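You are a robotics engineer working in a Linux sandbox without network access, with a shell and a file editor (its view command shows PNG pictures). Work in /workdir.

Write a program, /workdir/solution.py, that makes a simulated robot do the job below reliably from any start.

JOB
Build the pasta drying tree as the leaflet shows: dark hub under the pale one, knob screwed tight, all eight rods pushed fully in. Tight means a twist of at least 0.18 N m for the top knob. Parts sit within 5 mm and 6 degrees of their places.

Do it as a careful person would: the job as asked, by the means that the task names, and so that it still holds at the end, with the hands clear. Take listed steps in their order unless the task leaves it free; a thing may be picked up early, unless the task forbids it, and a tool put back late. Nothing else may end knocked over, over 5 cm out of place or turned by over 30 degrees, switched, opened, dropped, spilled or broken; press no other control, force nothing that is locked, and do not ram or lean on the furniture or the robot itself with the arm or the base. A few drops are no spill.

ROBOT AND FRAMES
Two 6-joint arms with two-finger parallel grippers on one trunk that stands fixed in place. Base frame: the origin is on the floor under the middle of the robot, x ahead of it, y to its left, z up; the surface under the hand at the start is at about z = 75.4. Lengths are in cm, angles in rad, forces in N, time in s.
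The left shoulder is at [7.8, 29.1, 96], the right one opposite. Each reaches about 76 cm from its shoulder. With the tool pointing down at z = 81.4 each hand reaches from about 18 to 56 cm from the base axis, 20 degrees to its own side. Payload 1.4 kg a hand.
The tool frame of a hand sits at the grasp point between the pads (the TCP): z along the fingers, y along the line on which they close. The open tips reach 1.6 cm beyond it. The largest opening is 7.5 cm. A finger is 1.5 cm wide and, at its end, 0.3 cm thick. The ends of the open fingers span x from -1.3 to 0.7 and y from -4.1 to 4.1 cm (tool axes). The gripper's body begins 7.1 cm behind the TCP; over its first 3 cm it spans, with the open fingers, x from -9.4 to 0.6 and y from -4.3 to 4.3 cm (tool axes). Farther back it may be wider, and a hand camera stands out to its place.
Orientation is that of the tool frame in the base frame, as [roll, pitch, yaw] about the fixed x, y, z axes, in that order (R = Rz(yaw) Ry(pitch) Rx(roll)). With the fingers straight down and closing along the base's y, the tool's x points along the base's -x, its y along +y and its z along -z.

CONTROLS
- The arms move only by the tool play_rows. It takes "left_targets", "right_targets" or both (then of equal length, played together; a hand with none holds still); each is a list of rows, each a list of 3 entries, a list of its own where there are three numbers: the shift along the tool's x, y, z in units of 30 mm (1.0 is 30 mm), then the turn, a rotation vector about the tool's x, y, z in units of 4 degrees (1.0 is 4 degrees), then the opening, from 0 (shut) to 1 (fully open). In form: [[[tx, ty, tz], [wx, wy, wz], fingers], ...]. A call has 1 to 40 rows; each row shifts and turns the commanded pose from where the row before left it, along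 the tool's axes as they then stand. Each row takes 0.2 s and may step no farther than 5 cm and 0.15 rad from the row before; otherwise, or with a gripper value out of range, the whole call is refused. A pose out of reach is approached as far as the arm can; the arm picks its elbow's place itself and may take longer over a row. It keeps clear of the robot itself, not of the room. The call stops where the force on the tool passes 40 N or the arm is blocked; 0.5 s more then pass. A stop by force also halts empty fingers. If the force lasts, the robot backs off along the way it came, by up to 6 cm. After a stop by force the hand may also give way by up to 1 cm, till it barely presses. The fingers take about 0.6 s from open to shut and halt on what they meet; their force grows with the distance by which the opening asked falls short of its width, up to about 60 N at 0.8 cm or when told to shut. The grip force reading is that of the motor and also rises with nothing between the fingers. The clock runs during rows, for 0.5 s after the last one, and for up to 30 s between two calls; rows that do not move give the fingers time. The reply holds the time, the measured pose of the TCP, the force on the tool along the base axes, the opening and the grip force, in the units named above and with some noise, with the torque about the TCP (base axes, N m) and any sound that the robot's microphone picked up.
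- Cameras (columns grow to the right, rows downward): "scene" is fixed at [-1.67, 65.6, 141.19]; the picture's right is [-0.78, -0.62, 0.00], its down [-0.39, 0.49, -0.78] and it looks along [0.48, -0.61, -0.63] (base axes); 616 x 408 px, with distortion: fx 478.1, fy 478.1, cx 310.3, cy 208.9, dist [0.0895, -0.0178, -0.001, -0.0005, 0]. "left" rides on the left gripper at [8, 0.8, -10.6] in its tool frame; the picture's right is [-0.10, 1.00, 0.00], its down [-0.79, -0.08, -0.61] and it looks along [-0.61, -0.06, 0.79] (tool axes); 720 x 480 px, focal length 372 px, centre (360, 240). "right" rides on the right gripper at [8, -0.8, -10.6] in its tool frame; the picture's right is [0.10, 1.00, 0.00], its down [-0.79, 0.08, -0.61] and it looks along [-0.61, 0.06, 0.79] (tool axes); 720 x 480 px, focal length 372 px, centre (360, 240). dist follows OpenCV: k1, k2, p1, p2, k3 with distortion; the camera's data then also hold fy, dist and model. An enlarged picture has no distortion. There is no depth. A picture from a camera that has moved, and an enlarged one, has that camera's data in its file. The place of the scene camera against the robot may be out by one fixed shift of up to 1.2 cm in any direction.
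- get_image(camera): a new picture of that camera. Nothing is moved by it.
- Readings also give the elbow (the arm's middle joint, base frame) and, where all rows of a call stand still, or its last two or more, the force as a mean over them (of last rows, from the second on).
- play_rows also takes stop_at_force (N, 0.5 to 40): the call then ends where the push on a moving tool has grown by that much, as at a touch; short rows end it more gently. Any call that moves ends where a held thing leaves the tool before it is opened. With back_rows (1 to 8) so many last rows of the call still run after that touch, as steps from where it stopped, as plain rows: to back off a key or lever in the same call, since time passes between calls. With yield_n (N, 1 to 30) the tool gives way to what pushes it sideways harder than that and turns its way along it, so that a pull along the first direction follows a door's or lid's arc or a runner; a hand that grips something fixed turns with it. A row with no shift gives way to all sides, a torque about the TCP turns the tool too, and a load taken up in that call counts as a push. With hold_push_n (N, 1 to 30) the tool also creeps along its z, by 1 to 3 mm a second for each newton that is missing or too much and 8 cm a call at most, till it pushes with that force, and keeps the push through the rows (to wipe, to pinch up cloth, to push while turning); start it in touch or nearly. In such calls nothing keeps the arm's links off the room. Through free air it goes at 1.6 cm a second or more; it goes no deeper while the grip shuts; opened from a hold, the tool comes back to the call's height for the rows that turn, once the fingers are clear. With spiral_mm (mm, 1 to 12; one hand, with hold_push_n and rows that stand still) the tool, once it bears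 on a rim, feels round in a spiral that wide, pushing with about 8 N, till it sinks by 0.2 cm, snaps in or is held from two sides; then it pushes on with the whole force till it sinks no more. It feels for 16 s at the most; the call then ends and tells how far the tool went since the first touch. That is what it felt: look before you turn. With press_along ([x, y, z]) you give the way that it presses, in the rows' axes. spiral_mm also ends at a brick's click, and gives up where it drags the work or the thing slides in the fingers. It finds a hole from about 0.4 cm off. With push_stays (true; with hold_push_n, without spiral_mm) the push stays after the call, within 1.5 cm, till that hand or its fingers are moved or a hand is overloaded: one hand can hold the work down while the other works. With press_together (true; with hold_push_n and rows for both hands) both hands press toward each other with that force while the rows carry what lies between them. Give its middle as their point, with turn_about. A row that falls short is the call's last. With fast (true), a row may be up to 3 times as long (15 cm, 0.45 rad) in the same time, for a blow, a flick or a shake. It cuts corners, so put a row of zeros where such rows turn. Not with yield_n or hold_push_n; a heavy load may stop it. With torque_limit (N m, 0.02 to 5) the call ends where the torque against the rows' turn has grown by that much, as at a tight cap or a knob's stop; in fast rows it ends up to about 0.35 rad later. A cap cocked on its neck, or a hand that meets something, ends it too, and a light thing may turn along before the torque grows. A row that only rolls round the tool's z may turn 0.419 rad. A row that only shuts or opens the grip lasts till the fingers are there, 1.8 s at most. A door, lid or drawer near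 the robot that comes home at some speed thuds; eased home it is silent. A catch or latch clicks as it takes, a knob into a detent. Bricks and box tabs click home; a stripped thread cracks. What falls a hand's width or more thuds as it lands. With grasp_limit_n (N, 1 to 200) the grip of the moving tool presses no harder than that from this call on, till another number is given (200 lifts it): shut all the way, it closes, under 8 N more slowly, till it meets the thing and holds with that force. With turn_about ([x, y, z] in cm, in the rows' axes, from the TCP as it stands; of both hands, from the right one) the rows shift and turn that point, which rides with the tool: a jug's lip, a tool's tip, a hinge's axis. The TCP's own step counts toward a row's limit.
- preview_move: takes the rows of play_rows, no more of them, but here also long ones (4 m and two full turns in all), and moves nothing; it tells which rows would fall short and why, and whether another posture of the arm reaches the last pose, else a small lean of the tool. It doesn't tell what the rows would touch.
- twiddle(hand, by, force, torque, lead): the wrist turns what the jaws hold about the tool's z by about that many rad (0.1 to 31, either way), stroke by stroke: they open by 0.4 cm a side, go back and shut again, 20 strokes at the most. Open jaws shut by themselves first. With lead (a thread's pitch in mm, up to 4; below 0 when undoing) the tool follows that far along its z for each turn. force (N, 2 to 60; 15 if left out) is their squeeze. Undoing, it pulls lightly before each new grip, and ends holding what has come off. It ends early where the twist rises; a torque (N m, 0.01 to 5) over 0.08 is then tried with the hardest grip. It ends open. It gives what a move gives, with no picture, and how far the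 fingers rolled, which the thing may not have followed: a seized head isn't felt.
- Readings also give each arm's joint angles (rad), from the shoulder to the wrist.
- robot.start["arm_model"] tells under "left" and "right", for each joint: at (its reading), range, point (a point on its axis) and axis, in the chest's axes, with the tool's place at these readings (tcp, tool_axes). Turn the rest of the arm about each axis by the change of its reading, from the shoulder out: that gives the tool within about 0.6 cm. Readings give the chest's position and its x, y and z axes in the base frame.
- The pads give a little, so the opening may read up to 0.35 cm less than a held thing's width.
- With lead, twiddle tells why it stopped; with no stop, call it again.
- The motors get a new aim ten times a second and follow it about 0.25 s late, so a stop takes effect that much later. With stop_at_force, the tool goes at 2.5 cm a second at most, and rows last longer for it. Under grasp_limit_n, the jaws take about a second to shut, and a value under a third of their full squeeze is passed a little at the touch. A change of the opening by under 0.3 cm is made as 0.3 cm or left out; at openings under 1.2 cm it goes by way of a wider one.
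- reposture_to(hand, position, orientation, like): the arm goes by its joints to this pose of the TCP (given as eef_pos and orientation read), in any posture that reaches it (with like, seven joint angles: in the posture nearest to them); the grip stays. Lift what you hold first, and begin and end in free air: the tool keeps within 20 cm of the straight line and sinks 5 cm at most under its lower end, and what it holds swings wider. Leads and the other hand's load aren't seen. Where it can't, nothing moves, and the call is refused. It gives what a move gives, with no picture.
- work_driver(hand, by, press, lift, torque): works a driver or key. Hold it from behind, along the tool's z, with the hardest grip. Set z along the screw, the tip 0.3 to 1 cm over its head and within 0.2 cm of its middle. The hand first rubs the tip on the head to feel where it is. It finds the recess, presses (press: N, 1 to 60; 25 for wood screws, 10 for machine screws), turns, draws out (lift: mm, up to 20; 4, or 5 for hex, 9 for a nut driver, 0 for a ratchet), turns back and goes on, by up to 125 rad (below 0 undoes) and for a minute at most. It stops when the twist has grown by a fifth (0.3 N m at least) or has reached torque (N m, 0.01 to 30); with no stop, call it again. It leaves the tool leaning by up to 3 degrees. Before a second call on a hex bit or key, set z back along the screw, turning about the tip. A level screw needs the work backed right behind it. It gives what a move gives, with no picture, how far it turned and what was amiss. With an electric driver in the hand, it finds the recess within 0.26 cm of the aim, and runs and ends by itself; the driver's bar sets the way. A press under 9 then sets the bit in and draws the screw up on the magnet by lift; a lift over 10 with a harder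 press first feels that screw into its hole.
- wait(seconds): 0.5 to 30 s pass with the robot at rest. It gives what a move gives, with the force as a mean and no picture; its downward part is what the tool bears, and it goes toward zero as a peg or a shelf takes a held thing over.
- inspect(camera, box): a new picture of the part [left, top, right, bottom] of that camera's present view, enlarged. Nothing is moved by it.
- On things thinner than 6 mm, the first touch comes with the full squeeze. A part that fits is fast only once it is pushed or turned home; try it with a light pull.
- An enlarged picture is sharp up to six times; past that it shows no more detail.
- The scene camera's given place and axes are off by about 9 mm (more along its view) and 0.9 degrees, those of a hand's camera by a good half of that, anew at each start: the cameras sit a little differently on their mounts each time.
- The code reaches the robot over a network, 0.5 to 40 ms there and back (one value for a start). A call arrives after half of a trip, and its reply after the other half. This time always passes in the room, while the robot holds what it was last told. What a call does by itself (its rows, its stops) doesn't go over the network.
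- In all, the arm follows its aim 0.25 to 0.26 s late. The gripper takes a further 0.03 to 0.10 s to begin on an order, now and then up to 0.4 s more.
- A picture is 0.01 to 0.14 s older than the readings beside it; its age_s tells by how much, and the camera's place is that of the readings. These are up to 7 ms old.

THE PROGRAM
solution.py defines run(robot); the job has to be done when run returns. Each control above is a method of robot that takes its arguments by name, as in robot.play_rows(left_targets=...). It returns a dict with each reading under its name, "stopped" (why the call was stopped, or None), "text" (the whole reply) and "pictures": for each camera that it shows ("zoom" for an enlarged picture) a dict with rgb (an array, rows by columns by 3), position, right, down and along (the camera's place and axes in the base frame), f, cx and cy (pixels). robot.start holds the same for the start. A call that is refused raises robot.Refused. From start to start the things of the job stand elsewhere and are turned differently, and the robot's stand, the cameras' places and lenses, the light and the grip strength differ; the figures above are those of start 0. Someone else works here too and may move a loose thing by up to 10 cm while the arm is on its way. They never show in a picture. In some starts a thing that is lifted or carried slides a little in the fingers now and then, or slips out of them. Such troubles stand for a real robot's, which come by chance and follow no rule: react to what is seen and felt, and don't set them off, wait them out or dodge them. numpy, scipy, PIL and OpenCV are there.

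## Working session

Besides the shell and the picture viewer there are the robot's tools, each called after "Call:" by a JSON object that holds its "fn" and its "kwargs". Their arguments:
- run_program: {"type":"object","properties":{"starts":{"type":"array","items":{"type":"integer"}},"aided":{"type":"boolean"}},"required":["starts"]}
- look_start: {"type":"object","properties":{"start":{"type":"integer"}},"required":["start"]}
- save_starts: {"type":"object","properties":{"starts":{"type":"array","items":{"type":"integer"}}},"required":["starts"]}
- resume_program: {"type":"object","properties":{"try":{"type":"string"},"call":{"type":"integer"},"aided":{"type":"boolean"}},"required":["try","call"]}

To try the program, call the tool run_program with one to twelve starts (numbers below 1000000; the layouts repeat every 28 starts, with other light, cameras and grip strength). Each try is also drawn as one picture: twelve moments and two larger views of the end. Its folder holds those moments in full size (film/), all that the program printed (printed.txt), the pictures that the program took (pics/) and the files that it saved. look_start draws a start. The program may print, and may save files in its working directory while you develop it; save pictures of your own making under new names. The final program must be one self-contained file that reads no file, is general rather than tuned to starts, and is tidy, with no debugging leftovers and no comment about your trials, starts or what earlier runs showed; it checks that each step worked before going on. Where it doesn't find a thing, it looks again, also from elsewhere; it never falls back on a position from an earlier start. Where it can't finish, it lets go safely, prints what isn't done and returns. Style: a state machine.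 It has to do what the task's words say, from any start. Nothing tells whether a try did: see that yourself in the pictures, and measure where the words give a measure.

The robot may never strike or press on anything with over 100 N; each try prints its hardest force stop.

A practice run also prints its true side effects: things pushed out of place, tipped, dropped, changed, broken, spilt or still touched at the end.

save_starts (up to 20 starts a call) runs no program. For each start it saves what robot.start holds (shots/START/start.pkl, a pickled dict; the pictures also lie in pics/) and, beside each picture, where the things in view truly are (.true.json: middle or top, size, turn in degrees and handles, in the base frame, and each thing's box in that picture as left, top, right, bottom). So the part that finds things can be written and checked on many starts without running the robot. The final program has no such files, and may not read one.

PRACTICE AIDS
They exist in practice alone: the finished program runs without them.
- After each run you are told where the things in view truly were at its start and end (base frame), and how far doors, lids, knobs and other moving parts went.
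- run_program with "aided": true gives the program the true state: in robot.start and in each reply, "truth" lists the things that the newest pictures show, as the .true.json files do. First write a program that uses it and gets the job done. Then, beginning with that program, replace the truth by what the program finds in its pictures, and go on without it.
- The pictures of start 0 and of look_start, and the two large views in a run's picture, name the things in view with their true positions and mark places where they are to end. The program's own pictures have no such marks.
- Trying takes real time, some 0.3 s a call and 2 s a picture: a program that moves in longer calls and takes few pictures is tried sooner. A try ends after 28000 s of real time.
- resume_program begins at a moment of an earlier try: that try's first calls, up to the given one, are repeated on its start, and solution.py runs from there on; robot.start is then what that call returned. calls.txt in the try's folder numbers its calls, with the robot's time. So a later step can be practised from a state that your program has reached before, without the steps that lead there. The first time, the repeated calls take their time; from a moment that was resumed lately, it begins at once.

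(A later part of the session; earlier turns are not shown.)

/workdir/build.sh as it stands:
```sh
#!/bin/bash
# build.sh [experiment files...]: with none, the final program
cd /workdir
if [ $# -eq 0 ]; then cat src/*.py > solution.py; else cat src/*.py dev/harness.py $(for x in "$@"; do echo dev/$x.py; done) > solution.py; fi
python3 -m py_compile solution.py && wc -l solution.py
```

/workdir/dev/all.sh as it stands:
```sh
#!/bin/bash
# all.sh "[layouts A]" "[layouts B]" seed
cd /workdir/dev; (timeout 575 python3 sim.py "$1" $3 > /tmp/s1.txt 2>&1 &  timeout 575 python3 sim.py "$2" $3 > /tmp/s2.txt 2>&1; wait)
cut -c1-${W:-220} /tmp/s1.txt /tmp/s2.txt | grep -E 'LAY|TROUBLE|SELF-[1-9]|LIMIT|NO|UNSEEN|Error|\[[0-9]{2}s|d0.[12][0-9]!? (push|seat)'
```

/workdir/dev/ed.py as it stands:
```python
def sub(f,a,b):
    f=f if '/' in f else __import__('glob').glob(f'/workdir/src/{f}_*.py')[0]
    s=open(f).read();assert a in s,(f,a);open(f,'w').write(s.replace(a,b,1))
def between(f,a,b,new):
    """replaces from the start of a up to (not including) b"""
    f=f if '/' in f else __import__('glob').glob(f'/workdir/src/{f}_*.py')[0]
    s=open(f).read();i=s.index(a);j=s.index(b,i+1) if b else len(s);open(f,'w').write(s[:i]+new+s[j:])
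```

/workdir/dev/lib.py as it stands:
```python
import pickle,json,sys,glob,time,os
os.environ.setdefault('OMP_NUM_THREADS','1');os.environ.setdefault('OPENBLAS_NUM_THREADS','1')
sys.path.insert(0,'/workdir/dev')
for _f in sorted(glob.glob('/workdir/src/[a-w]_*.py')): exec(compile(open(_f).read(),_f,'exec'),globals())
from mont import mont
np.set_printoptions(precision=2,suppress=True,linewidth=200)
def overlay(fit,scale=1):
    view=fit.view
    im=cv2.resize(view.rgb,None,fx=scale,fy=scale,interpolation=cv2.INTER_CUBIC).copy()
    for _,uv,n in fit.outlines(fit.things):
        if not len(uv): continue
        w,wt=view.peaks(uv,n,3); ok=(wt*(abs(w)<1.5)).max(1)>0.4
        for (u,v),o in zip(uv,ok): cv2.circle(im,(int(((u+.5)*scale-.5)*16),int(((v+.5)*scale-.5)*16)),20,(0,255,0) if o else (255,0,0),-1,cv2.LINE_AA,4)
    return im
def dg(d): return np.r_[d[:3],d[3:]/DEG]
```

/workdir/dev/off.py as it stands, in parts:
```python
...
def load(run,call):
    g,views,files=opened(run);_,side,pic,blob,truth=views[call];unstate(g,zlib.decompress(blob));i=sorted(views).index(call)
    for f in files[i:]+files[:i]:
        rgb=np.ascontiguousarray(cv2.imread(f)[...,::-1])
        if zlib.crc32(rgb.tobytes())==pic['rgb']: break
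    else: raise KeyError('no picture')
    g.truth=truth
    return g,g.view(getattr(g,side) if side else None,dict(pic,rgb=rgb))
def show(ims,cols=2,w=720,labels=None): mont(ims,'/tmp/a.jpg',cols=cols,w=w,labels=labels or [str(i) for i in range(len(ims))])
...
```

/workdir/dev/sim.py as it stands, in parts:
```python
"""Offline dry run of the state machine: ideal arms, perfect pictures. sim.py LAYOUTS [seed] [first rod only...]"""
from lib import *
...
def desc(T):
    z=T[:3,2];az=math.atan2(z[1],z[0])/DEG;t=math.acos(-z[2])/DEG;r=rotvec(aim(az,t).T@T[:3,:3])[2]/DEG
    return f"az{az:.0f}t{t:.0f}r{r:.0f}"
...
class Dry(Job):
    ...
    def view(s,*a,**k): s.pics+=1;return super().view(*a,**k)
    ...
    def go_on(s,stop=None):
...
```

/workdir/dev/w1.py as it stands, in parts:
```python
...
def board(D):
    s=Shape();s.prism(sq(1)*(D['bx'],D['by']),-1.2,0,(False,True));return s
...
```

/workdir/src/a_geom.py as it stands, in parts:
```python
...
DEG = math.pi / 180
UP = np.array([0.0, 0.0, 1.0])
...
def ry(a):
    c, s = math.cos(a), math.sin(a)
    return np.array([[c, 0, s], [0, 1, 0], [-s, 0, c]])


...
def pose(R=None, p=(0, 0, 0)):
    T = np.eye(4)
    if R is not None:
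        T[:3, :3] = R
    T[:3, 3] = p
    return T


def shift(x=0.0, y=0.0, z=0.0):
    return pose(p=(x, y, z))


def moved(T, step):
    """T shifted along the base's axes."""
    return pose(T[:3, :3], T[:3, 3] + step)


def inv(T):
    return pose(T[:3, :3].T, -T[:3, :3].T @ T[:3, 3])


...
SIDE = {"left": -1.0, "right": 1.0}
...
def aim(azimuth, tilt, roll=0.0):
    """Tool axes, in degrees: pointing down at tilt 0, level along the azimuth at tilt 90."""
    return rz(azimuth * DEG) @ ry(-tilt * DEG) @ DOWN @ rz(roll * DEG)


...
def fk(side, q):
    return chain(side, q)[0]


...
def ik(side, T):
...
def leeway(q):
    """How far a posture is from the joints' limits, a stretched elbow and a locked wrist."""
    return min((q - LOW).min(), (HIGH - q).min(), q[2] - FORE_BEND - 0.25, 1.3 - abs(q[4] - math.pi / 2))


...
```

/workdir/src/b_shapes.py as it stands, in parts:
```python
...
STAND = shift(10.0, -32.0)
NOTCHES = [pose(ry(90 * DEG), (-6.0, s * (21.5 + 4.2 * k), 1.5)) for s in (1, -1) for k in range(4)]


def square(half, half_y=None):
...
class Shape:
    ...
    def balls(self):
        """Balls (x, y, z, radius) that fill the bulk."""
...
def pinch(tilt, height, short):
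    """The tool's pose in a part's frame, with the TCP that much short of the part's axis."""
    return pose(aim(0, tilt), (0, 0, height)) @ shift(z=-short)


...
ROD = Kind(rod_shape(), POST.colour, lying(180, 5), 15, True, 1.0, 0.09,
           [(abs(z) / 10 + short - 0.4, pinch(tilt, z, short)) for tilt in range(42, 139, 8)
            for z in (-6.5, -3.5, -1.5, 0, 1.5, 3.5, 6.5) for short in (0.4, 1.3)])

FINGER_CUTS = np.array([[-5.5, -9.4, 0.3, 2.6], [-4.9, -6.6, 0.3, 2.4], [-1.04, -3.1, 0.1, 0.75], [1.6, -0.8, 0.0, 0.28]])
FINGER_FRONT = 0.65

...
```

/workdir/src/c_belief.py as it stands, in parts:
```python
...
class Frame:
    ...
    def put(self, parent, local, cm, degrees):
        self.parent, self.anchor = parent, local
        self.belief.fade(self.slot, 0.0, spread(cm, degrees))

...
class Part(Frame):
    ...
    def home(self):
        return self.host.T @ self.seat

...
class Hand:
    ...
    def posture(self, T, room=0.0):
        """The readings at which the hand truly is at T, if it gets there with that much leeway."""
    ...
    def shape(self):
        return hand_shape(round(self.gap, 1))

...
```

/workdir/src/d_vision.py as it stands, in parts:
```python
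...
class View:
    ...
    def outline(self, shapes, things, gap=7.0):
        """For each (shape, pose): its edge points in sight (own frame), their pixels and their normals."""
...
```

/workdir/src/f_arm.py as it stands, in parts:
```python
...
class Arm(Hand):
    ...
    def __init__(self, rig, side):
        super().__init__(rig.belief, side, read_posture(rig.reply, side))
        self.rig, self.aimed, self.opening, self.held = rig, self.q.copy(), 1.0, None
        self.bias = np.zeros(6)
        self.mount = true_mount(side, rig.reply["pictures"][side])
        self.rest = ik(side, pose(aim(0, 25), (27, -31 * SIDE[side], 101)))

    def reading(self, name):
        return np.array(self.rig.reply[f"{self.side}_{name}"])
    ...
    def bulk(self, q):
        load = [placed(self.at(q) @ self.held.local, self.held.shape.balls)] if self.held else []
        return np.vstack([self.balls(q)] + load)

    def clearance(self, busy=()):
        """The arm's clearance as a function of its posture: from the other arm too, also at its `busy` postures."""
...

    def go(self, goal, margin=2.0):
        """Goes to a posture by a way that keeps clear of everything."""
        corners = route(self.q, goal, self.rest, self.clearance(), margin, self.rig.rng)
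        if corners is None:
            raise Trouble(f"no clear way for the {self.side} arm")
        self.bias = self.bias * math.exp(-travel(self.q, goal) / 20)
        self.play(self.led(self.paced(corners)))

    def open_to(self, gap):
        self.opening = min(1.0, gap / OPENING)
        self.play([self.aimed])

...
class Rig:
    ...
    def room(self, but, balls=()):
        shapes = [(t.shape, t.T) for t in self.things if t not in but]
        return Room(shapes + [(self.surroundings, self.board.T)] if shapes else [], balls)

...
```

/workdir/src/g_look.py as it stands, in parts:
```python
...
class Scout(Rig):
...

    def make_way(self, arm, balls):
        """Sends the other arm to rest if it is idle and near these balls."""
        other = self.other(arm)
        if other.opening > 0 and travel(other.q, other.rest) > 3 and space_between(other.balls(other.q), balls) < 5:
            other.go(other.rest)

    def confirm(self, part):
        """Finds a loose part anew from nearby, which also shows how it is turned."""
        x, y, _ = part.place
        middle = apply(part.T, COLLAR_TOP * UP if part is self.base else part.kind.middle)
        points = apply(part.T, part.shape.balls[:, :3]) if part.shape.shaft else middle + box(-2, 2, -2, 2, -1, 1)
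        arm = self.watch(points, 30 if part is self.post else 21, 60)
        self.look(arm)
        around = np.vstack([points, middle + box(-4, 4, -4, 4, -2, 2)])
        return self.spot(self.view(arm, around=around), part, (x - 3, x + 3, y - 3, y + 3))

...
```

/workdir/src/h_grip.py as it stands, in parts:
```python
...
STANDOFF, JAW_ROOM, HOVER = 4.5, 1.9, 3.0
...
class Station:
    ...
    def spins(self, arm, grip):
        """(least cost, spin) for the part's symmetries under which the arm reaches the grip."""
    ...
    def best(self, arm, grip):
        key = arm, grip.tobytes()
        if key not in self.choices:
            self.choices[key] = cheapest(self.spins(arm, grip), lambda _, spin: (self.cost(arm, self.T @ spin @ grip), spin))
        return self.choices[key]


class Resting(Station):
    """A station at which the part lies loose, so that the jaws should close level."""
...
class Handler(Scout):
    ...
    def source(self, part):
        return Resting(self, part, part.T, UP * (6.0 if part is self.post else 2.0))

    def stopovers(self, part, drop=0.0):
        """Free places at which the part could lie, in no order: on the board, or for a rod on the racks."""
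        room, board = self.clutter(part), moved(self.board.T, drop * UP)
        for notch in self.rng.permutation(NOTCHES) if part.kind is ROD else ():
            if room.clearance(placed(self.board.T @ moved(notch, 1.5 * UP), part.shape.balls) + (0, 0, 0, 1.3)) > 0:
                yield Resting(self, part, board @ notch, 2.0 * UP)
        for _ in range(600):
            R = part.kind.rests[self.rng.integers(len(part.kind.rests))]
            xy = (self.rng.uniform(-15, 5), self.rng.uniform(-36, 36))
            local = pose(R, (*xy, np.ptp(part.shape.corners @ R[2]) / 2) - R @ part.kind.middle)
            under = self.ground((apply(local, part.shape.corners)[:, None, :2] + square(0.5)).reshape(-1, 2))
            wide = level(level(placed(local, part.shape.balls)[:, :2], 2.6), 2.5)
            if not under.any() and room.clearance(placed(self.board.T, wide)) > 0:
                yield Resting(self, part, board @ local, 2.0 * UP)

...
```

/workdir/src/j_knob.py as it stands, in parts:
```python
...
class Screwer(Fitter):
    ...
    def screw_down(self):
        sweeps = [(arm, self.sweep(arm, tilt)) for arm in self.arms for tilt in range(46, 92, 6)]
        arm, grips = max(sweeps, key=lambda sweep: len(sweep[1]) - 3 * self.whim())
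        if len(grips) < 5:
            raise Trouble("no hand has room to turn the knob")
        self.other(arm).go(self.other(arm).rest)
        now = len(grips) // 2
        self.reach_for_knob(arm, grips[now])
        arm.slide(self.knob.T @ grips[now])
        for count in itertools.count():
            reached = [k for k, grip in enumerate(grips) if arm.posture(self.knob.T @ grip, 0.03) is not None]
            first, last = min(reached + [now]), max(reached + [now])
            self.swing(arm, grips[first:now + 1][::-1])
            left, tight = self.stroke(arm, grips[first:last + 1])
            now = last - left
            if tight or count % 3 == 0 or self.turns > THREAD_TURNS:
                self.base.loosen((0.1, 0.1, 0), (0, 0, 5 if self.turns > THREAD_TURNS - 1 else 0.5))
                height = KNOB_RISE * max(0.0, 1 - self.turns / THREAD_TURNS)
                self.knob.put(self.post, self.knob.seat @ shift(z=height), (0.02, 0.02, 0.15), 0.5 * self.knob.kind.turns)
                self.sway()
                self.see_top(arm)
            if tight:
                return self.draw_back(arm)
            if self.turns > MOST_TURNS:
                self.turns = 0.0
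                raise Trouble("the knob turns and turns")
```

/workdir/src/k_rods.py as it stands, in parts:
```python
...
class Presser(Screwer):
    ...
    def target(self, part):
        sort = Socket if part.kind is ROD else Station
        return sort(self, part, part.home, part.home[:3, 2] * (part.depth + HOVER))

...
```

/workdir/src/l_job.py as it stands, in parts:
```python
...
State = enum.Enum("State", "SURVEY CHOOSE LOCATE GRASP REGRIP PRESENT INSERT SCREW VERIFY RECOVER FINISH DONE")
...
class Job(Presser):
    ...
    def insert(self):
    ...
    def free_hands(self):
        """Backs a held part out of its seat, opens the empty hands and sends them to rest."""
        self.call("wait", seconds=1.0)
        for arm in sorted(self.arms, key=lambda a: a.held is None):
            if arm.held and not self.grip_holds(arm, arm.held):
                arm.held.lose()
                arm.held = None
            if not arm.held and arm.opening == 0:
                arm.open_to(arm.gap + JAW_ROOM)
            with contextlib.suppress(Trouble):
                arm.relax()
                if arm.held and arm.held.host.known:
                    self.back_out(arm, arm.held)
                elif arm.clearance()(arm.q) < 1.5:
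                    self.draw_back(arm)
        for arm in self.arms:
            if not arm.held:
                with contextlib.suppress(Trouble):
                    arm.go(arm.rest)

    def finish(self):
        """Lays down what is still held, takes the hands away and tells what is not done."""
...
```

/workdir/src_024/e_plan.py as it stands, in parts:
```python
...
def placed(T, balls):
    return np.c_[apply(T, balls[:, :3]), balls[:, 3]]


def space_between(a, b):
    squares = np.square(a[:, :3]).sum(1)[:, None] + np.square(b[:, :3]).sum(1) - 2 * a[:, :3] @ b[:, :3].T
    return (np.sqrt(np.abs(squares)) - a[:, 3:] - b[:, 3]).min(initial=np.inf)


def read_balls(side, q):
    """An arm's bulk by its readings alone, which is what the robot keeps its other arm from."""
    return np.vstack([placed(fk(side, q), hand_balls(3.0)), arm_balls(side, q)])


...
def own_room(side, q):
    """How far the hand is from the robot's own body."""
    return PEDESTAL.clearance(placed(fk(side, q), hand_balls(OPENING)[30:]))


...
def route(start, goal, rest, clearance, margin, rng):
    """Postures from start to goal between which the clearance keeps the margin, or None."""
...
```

```bash
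cd /workdir/dev && cat > t29.py <<'E'
from sim import *
import sim
n,seed,k=int(sys.argv[1]),int(sys.argv[2]),int(sys.argv[3])
sim.out=lambda *a:None
g=Dry(n,seed);g.go_on(lambda s,st:st is State.LOCATE and sum(r.fitted for r in s.rods)==k)
p=g.part;t=g.target(p);src=g.source(p);print(p.name,p.home[:3,2],p.T[:3,3])
for arm in g.arms:
  for s,nm in ((src,'src'),(t,'tgt')):
    D={}
    for (c,grip),(tilt,z,short) in zip(p.kind.grips,itertools.product(range(42,139,8),(-6.5,-3.5,-1.5,0,1.5,3.5,6.5),(.4,1.3))):
        if short<1 and s.best(arm,grip)[0]<np.inf: D.setdefault(tilt,[]).append(z)
    print(arm.side,nm,' '.join(f'{k}:{len(v)}' for k,v in D.items()))
grip=pinch(106,0,.4)
for arm in g.arms:
  for c,spin in src.spins(arm,grip):
    T=src.T@spin@grip
    print(arm.side,desc(T),f'{c:.1f}',[(f'{leeway(q):.2f} {src.room.clearance(arm.balls(q,2.9)):.2f} {own_room(arm.side,q):.1f}' if q is not None else None) for q in [arm.posture(X) for X in (T,moved(T,src.lift),T@shift(z=-STANDOFF))]])
E
(python3 t29.py 11 2 7 > /tmp/s1.txt & python3 t29.py 11 2 6 > /tmp/s2.txt; wait); cat /tmp/s1.txt /tmp/s2.txt | cut -c1-200
```

```text
rod 8 [-0.71 -0.71  0.  ] [ 31.  -41.1  78.1]
left src 
left tgt 66:3 74:3 82:4 90:4 98:6 106:4 114:3
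right src 82:4 90:5 98:4 106:1 114:1
right tgt 106:3 114:5 122:6 130:6 138:5
right az0t16r0 0.1 ['0.56 0.26 -1.6', '0.59 2.26 0.3', '0.59 4.59 2.4']
right az42t22r44 0.4 ['0.70 -0.13 -1.8', '0.72 1.87 0.0', '0.74 4.05 2.1']
right az60t34r64 1.4 ['0.71 -0.42 -1.6', '0.71 1.58 -0.7', '0.70 3.32 1.6']
right az68t47r75 inf ['0.54 -0.60 -0.4', '0.54 1.40 -0.4', '0.43 2.46 2.7']
right az72t61r81 inf ['0.30 -0.65 1.2', '0.26 1.35 1.2', '0.11 1.52 4.8']
right az-72t61r-81 inf ['0.27 -0.65 -2.1', '0.27 1.35 -2.1', '0.24 1.52 -3.2']
right az-68t47r-75 inf ['0.39 -0.60 -2.2', '0.40 1.40 -2.1', '0.42 2.46 -1.0']
right az-60t34r-64 1.4 ['0.40 -0.42 -2.2', '0.43 1.58 -0.9', '0.41 3.32 0.7']
right az-42t22r-44 0.5 ['0.46 -0.13 -1.9', '0.49 1.87 -0.1', '0.47 4.05 1.9']
rod 4 [-0.71  0.71  0.  ] [31.  27.1 78.1]
left src 82:4 90:5 98:4 106:2 114:1 130:1
left tgt 42:5 106:2 114:5 122:6 130:6 138:6
right src 
right tgt 50:2 58:5 66:5 74:4 82:5 90:6 98:7 106:7 114:6 122:2
left az0t16r0 0.2 ['0.50 0.26 -0.7', '0.53 2.26 0.5', '0.53 4.59 2.5']
left az42t22r44 0.5 ['0.56 -0.13 -0.8', '0.59 1.87 -0.0', '0.60 4.05 1.7']
left az60t34r64 1.4 ['0.66 -0.42 -0.8', '0.68 1.58 -0.7', '0.71 2.30 0.1']
left az68t47r75 inf ['0.51 -0.60 -0.8', '0.51 1.40 -0.7', '0.54 2.46 -1.9']
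left az72t61r81 inf ['0.34 -0.65 -0.7', '0.34 1.35 -0.7', '0.40 1.52 -1.9']
left az73t76r86 inf ['0.21 -3.79 -0.7', '0.21 -1.83 -0.7', '0.09 -3.07 -1.9']
left az-73t76r-86 inf ['0.05 -0.56 -0.2', '0.05 1.44 -0.2', '0.16 0.56 -1.2']
left az-72t61r-81 inf ['0.23 -0.65 -0.4', '0.23 1.35 -0.3', '0.28 1.52 -1.3']
left az-68t47r-75 inf ['0.46 -0.60 -0.5', '0.46 1.40 -0.4', '0.46 2.46 -0.6']
left az-60t34r-64 1.4 ['0.53 -0.42 -0.6', '0.55 1.58 0.0', '0.57 3.32 1.2']
left az-42t22r-44 0.5 ['0.49 -0.13 -0.7', '0.52 1.87 0.5', '0.52 4.05 2.3']
left az-107t76r86 inf ['0.08 -0.56 5.2', '0.08 1.44 5.2', None]
left az108t61r-81 inf ['0.08 -0.65 4.8', '0.08 1.35 5.0', '0.04 1.38 6.3']
right az60t34r64 1.4 ['0.56 -0.42 0.5', '0.54 1.58 0.5', '0.76 3.32 0.6']
right az68t47r75 inf ['0.85 -0.60 0.3', '0.85 1.40 0.3', '0.86 2.13 -1.1']
right az72t61r81 inf ['0.76 -0.95 0.2', '0.76 -0.51 0.2', '0.77 -1.62 -1.2']
right az73t76r86 inf ['0.55 -2.73 0.2', '0.58 -1.62 0.2', '0.42 -3.70 -1.2']
right az74t90r90 inf ['0.19 -3.76 0.4', '0.20 -2.06 0.4', '0.02 -2.30 -1.0']
right az108t61r-81 inf ['0.12 -0.65 5.9', '0.12 -0.08 5.9', '0.06 -1.02 6.9']
right az107t76r-86 inf ['0.27 -2.55 6.0', '0.27 -1.81 6.0', '0.23 -4.09 6.9']
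right az106t90r-90 inf ['0.21 -4.06 6.2', '0.22 -2.29 6.1', '0.09 -2.51 7.2']
```

```bash
cd /workdir/dev && cat > /tmp/r.py <<'E'
import sys;sys.path.insert(0,'/workdir/dev')
from off import *
ims=[]
for run,call in (('024_start46',873),('024_start46',776)):
    g,v=load(run,call);ims.append(cv2.resize(v.rgb[:300,100:620],None,fx=1.5,fy=1.5))
show(ims,2,780)
E
python3 /tmp/r.py
```

```text
(no output)
```

View /tmp/a.jpg

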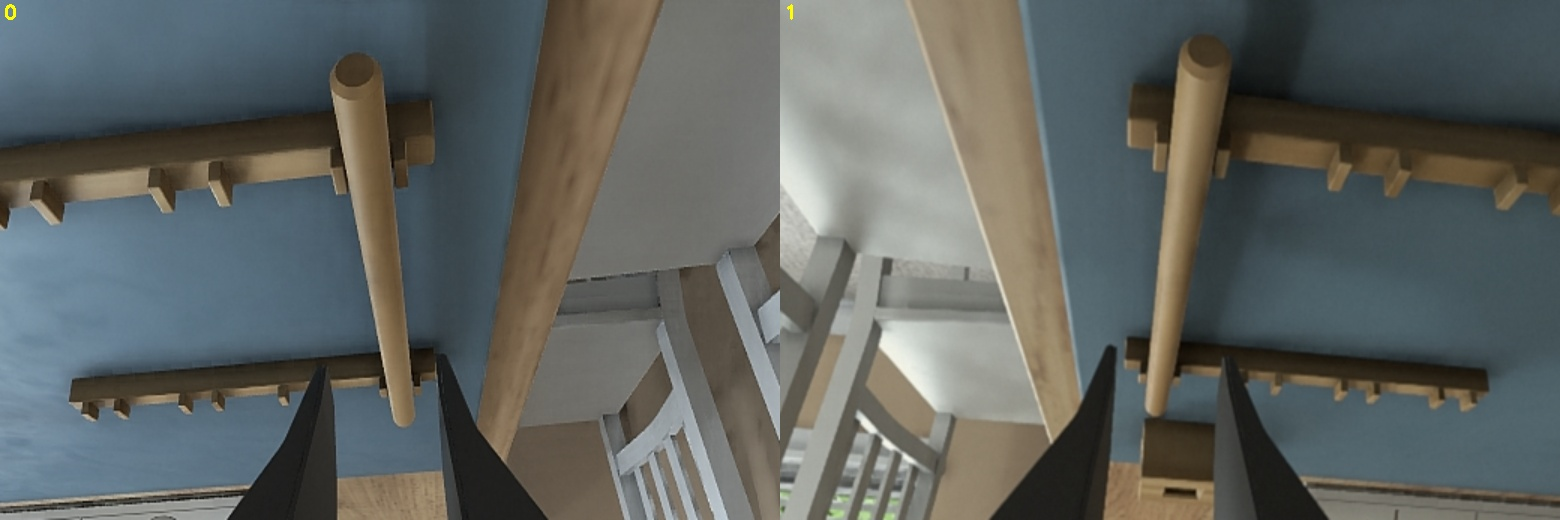

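```bash
cd /workdir/dev && python3 - <<'E'
from ed import *
sub('b',"for s in (1, -1) for k in range(4)]\n","for s in (1, -1) for k in range(4)]\nRACK_PLACES = [pose(ry(90 * DEG), (x, s * (21.5 + 2.1 * k), 1.5)) for x in (-6.0, -4.4) for s in (1, -1) for k in range(7)]\n")
sub('h','''        for notch in self.rng.permutation(NOTCHES) if part.kind is ROD else ():
            if room.clearance(placed(self.board.T @ moved(notch, 1.5 * UP), part.shape.balls) + (0, 0, 0, 1.3)) > 0:
                yield Resting(self, part, board @ notch, 2.0 * UP)
''','''        for local in self.rng.permutation(RACK_PLACES) if part.kind is ROD else ():
            if room.clearance(placed(self.board.T @ local, part.shape.balls) + (0, 0, 1.5, 1.3)) > 0:
                yield Resting(self, part, board @ local, 2.0 * UP)
''')
between('b',"           [(abs(z) / 10 + short","\nFINGER_CUTS",'''           [(abs(z) / 10, pinch(tilt, z, 0.4)) for tilt in range(42, 139, 6) for z in (-6.5, -3.5, -2.5, -1.2, 0, 1.2, 2.5, 3.5, 6.5)]
           + [(1.0 + abs(z) / 10, pinch(tilt, z, 1.3)) for tilt in range(54, 127, 12) for z in (-5, -2.5, 0, 2.5, 5)])
''')
sub('f',"(27, -31 * SIDE[side], 101)))\n","(27, -31 * SIDE[side], 101)))\n        self.aside = self.rest - (55 * DEG, 0, 0, 0, 0, 0)\n")
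sub('f',"        corners = route(self.q, goal, self.rest, self.clearance(), margin, self.rig.rng)\n","        ways = (route(self.q, goal, self.rest, self.clearance(), margin, self.rig.rng) for margin in (2.0, 1.2))\n        corners = next(filter(None, ways), None)\n")
sub('f',"def go(self, goal, margin=2.0)","def go(self, goal)")
between('g',"    def make_way(self","    def confirm(",'''    def make_way(self, arm, balls):
        """Sends the other arm to rest, or farther aside, if it is idle and near these balls."""
        other = self.other(arm)
        if other.opening > 0 and space_between(other.balls(other.q), balls) < 5:
            other.go(other.rest if space_between(other.balls(other.rest), balls) > 5 else other.aside)

''')
E
python3 - <<'E'
import sys;sys.path.insert(0,'/workdir/dev')
from lib import *
for s in SIDE:
    r=ik(s,pose(aim(0,25),(27,-31*SIDE[s],101)));q=r-(55*DEG,0,0,0,0,0);b=read_balls(s,q);print(fk(s,q)[:3,3],b[:,:3].min(0),b[:,:3].max(0),own_room(s,q))
E
cd /workdir; ./build.sh xj; dev/all.sh "[24,27,14,6,7,9,10]" "[11,4,8,26,12,13,18]" 2
```

```text
[ 17.23  47.78 101.  ] [ 0.81 21.63 96.  ] [ 23.19  54.15 124.64] 4.558148001328054
[ 17.23 -47.78 101.  ] [  0.81 -54.15  96.  ] [ 23.19 -21.63 124.64] 4.558148001328054
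2415 solution.py
 dark h take l az-0t42r0 LAY[45.35 13.51] take r az20t78r0 d0.04 seat1 0.05 [2s]
 pale h take l az-0t42r0 LAY[44.61 17.35] take l az0t63r0 d0.04 seat1 0.04 [3s]
 rod 2    90 take l az-0t48r0 d0.10 push l az-49t80r79 z0 hold az60t91r0 seat1 0.11 [5s]
 rod 6   180 take r az0t48r0 d0.04 push r az41t80r79 z0 hold az-30t73r0 SELF-1.0 SELF-1.1 seat1 0.07 [5s]
 rod 4   135 take l az-0t48r0 TROUBLE(PRESENT: the rod 4 is not seen in the hand) LAY[52.6 37.1] take l az0t48r0 TROUBLE(PRESENT: the rod 4 is not seen in the hand) LAY[52.6 37.1] take l az-0t42r0 d0.05 push l az2t79r80 
LAYOUT 24 (58, 3) FINISH  troubles 6 clock 1195 pics 160 cpu 78
 dark h take l az0t30r0 LAY[39.59 19.99] take l az-0t54r0 d0.04 seat1 0.04 [2s]
 pale h take l az-0t33r0 LAY[46.51 23.53] take l az40t48r0 d0.03 seat1 0.04 [2s]
 knob   take r az18t41r23 LAY[53.57 -5.51] take r az30t18r0 d0.05 seat1 0.04 screw l 18 az38t70r0 seat1 0.04 [4s]
 rod 2    90 take l az0t48r0 d0.10 push l az-49t80r79 z0 hold az66t91r0 seat1 0.08 [7s]
LAYOUT 27 [53.0, 8.0] FINISH  troubles 0 clock 1162 pics 140 cpu 51
LAYOUT 14 [38.0, -2.0] FINISH  troubles 0 clock 1067 pics 118 cpu 58
 post   clear2.9 take r az-0t76r0 d0.10 seat1 0.08 [2s]
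 dark h take l az0t18r0 LAY[51.93 19.39] take l az-10t45r0 d0.04 seat1 0.05 [1s]
 rod 2    90 take l az0t6r0 d0.10 push l az-6t90r90 z0 hold az72t55r0 seat1 0.07 [11s]
LAYOUT 6 [48.0, 3.0] FINISH  troubles 0 clock 1084 pics 125 cpu 66
 post   clear4.7 take r az-0t76r0 d0.10 seat1 0.09 [2s]
 rod 5   -90 take r az-0t48r0 d0.09 push r az49t80r-79 z0 hold az-72t55r0 seat1 0.08 [10s]
LAYOUT 7 [48.0, 8.0] FINISH  troubles 0 clock 1094 pics 132 cpu 66
 dark h take l az0t15r0 LAY[51.93 19.39] take l az-10t45r0 d0.04 seat1 0.05 [1s]
 rod 5   -90 take r az-0t48r0 d0.04 push r az48t90r-90 z0 hold az-66t73r0 seat1 0.07 [10s]
LAYOUT 9 [48.0, 3.0] FINISH  troubles 0 clock 1095 pics 125 cpu 64
 dark h take l az0t18r0 LAY[51.93 19.39] take l az-10t45r0 d0.04 seat1 0.05 [1s]
 rod 5   -90 take r az-0t48r0 d0.10! d0.09 push r az49t80r-79 z0 hold az-66t64r0 seat1 0.08 [10s]
LAYOUT 10 [48.0, 3.0] FINISH  troubles 0 clock 1098 pics 134 cpu 66
 rod 1     0 take l az-0t6r0 d0.12! d0.10 push l az-83t60r-86 z-0 hold az30t73r0 seat1 0.16 [6s]
 rod 2    90 take l az-167t0r-167 d0.15! d0.10 push l az0t90r-90 z-0 hold az60t82r0 seat1 0.07 [8s]
 rod 5   -90 take r az180t12r180 d0.20! d0.12 push r az14t60r97 z0 hold az-72t82r0 seat1 0.10 [7s]
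 rod 8  -135 take r az121t0r121 LAY[31.  18.7] take l az0t6r0 d0.05 push l az-52t60r87 z-0 hold az84t64r0 SELF-0.9 SELF-1.0 seat1 0.07 [48s]
LAYOUT 11 [38.0, -7.0] FINISH  troubles 0 clock 1139 pics 137 cpu 98
 knob   take r az-0t30r0 LAY[ 34.45 -17.03] take r az168t0r108 d0.04 seat1 0.04 screw l 18 az18t58r0 seat1 0.04 [4s]
 rod 1     0 take l az0t12r0 d0.14! d0.11 push l az-76t61r-83 z1 hold az12t91r0 seat1 0.16 [6s]
LAYOUT 4 [38.0, -2.0] FINISH  troubles 0 clock 1108 pics 132 cpu 57
 rod 8  -135 take r az0t24r0 d0.04 push r az94t38r55 z-2 hold az-96t64r0 SELF-1.0 SELF-0.9 seat1 0.08 [5s]
LAYOUT 8 [38.0, -2.0] FINISH  troubles 0 clock 1073 pics 122 cpu 58
 rod 2    90 take l az180t6r180 d0.13! d0.11 push l az-7t60r-93 z0 hold az72t82r0 seat1 0.08 [7s]
 rod 4   135 take l az-23t0r-23 LAY[32.6 26.6] take l az0t24r0 d0.04 push l az-76t28r-34 z-1 hold az66t91r0 seat1 0.08 [57s]
LAYOUT 26 [38.0, 3.0] FINISH  troubles 0 clock 1087 pics 130 cpu 111
 post   clear4.7 take r az-0t76r0 d0.11 seat1 0.09 [2s]
 rod 2    90 take l az-0t48r0 d0.10 push l az-49t81r79 z0 hold az78t73r0 seat1 0.07 [9s]
 rod 5   -90 take r az-0t48r0 d0.11! d0.08 push r az49t80r-79 z0 hold az-54t82r0 seat1 0.08 [10s]
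LAYOUT 12 [48.0, 8.0] FINISH  troubles 0 clock 1095 pics 136 cpu 67
 dark h take l az0t18r0 LAY[51.93 19.39] take l az-10t45r0 d0.04 seat1 0.05 [1s]
 rod 5   -90 take r az-0t48r0 d0.04 push r az48t90r-90 z0 hold az-60t64r0 seat1 0.07 [10s]
LAYOUT 13 [48.0, 3.0] FINISH  troubles 0 clock 1099 pics 129 cpu 65
 post   clear9.0 take r az-0t76r0 d0.14 seat1 0.09 [2s]
 rod 2    90 take l az43t0r43 d0.09 push l az0t90r90 z-0 hold az78t55r0 seat1 0.07 [11s]
LAYOUT 18 [43.0, 3.0] FINISH  troubles 0 clock 1059 pics 122 cpu 62
```

```bash
cd /workdir/dev && cat > /tmp/r.py <<'E'
import sys;sys.path.insert(0,'/workdir/dev')
from sim import *
g=Dry(0,0);a=g.left;p=g.rods[0];a.gap=.9
for tilt in range(42,139,12):
    row=[]
    for z in (-6.5,-3.5,0,3.5,6.5):
        p.put(a,inv(pinch(tilt,z,.4)),.1,1);v=g.view(a,g.robot.start['pictures']['left']);row.append(len(v.outline([(p.shape,p.T)],[])[0][0]))
    print(tilt,row)
E
python3 /tmp/r.py
```

```text
42 [5, 28, 50, 57, 44]
54 [2, 24, 50, 48, 44]
66 [3, 22, 46, 46, 44]
78 [5, 25, 47, 48, 48]
90 [9, 26, 51, 51, 51]
102 [13, 28, 51, 54, 58]
114 [14, 22, 45, 57, 69]
126 [8, 14, 32, 59, 90]
138 [4, 7, 15, 47, 158]
```

```bash
cd /workdir/dev && python3 - <<'E'
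from ed import *
between('b',"           [(abs(z) / 10, pinch(tilt, z, 0.4))","\nFINGER_CUTS",'''           [(abs(z) / 10, pinch(tilt, z, 0.4)) for tilt in range(42, 139, 6) for z in (-3.5, -2.5, -1.2, 0, 1.2, 2.5, 3.5, 6.5)
            if z > (tilt - 135) / 3]
           + [(1.0 + abs(z) / 10, pinch(tilt, z, 1.3)) for tilt in range(54, 127, 12) for z in (-2.5, 0, 2.5, 5)])
''')
sub('f','''    def open_to(self, gap):''','''    def retire(self, balls=()):
        """Goes to rest, or farther aside where that would be near something or near these balls."""
        self.go(self.rest if self.rig.room([self.held], balls).clearance(self.bulk(self.rest)) > 5 else self.aside)

    def open_to(self, gap):''')
sub('g',"            other.go(other.rest if space_between(other.balls(other.rest), balls) > 5 else other.aside)\n","            other.retire(balls)\n")
sub('g',"Sends the other arm to rest, or farther aside, if","Sends the other arm away if")
sub('j',"self.other(arm).go(self.other(arm).rest)","self.other(arm).retire()")
sub('l',"                    arm.go(arm.rest)\n\n    def finish","                    arm.retire()\n\n    def finish")
sub('l',"                    arm.go(arm.rest)\n","                    arm.retire()\n")
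E
cd /workdir; grep -n "\.rest\b" src/*.py | cut -c1-120; ./build.sh xj; W=130 dev/all.sh "[24,15,21,19]" "[11,26,22,23]" 3 | grep -E "LAYOUT|TROUB|Err"
```

```text
src/f_arm.py:30:        self.rest = ik(side, pose(aim(0, 25), (27, -31 * SIDE[side], 101)))
src/f_arm.py:31:        self.aside = self.rest - (55 * DEG, 0, 0, 0, 0, 0)
src/f_arm.py:130:        ways = (route(self.q, goal, self.rest, self.clearance(), margin, self.rig.rng) for margin in (2
src/f_arm.py:139:        self.go(self.rest if self.rig.room([self.held], balls).clearance(self.bulk(self.rest)) > 5 else
2420 solution.py
LAYOUT 24 (58, 3) FINISH  troubles 0 clock 1151 pics 130 cpu 48
LAYOUT 15 [43.0, 13.0] FINISH  troubles 0 clock 1080 pics 126 cpu 56
LAYOUT 21 [48.0, 13.0] FINISH  troubles 0 clock 1083 pics 130 cpu 52
LAYOUT 19 [43.0, -2.0] FINISH  troubles 0 clock 1075 pics 123 cpu 55
LAYOUT 11 [38.0, -7.0] FINISH  troubles 0 clock 1072 pics 124 cpu 50
 rod 4   135 take l az180t6r180 TROUBLE(REGRIP: no clear way for the left arm) LAY[ 31.  -18.5] take r az-49t0r-49 d0.06 SELF-0.9 
LAYOUT 26 [38.0, 3.0] FINISH  troubles 1 clock 1121 pics 138 cpu 114
LAYOUT 22 [43.0, -2.0] FINISH  troubles 0 clock 1074 pics 124 cpu 56
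LAYOUT 23 [48.0, 3.0] FINISH  troubles 0 clock 1088 pics 126 cpu 60
```

```bash
cd /workdir && ls && ls dev src && cat build.sh && wc -l src/*.py solution.py && cat dev/resume.txt 2>/dev/null
```

```text
__pycache__
build.sh
dev
pics
runs
shots
solution.py
src
src_024
src_old
start0
dev:
all.sh
devlib.py
dry.py
e1.py
e2.py
e3.py
ed.py
explib.py
f0.py
grip.py
harness.py
ideal.py
kin.py
lib.py
m.py
mont.py
off.py
p.sh
q.sh
rods.py
sim.py
stiff.py
t1.py
t10.py
t11.py
t12.py
t13.py
t14.py
t15.py
t16.py
t2.py
t20.py
t21.py
t22.py
t23.py
t24.py
t25.py
t25.sh
t26.py
t27.py
t28.py
t29.py
t3.py
t4.py
t5.py
t6.py
t7.py
t8.py
t9.py
vis.py
w0.py
w1.py
w2.py
x1.py
x2.py
x3.py
x4.py
x5.py
x6.py
x7.py
x8.py
xj.py
xk.py
xlib.py
xr.py

src:
a_geom.py
b_shapes.py
c_belief.py
d_vision.py
e_plan.py
f_arm.py
g_look.py
h_grip.py
i_fit.py
j_knob.py
k_rods.py
l_job.py
#!/bin/bash
# build.sh [experiment files...]: with none, the final program
cd /workdir
if [ $# -eq 0 ]; then cat src/*.py > solution.py; else cat src/*.py dev/harness.py $(for x in "$@"; do echo dev/$x.py; done) > solution.py; fi
python3 -m py_compile solution.py && wc -l solution.py
   194 src/a_geom.py
   289 src/b_shapes.py
   201 src/c_belief.py
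   320 src/d_vision.py
    92 src/e_plan.py
   238 src/f_arm.py
   243 src/g_look.py
   205 src/h_grip.py
   113 src/i_fit.py
    80 src/j_knob.py
   115 src/k_rods.py
   206 src/l_job.py
  2420 solution.py
  4716 total
```

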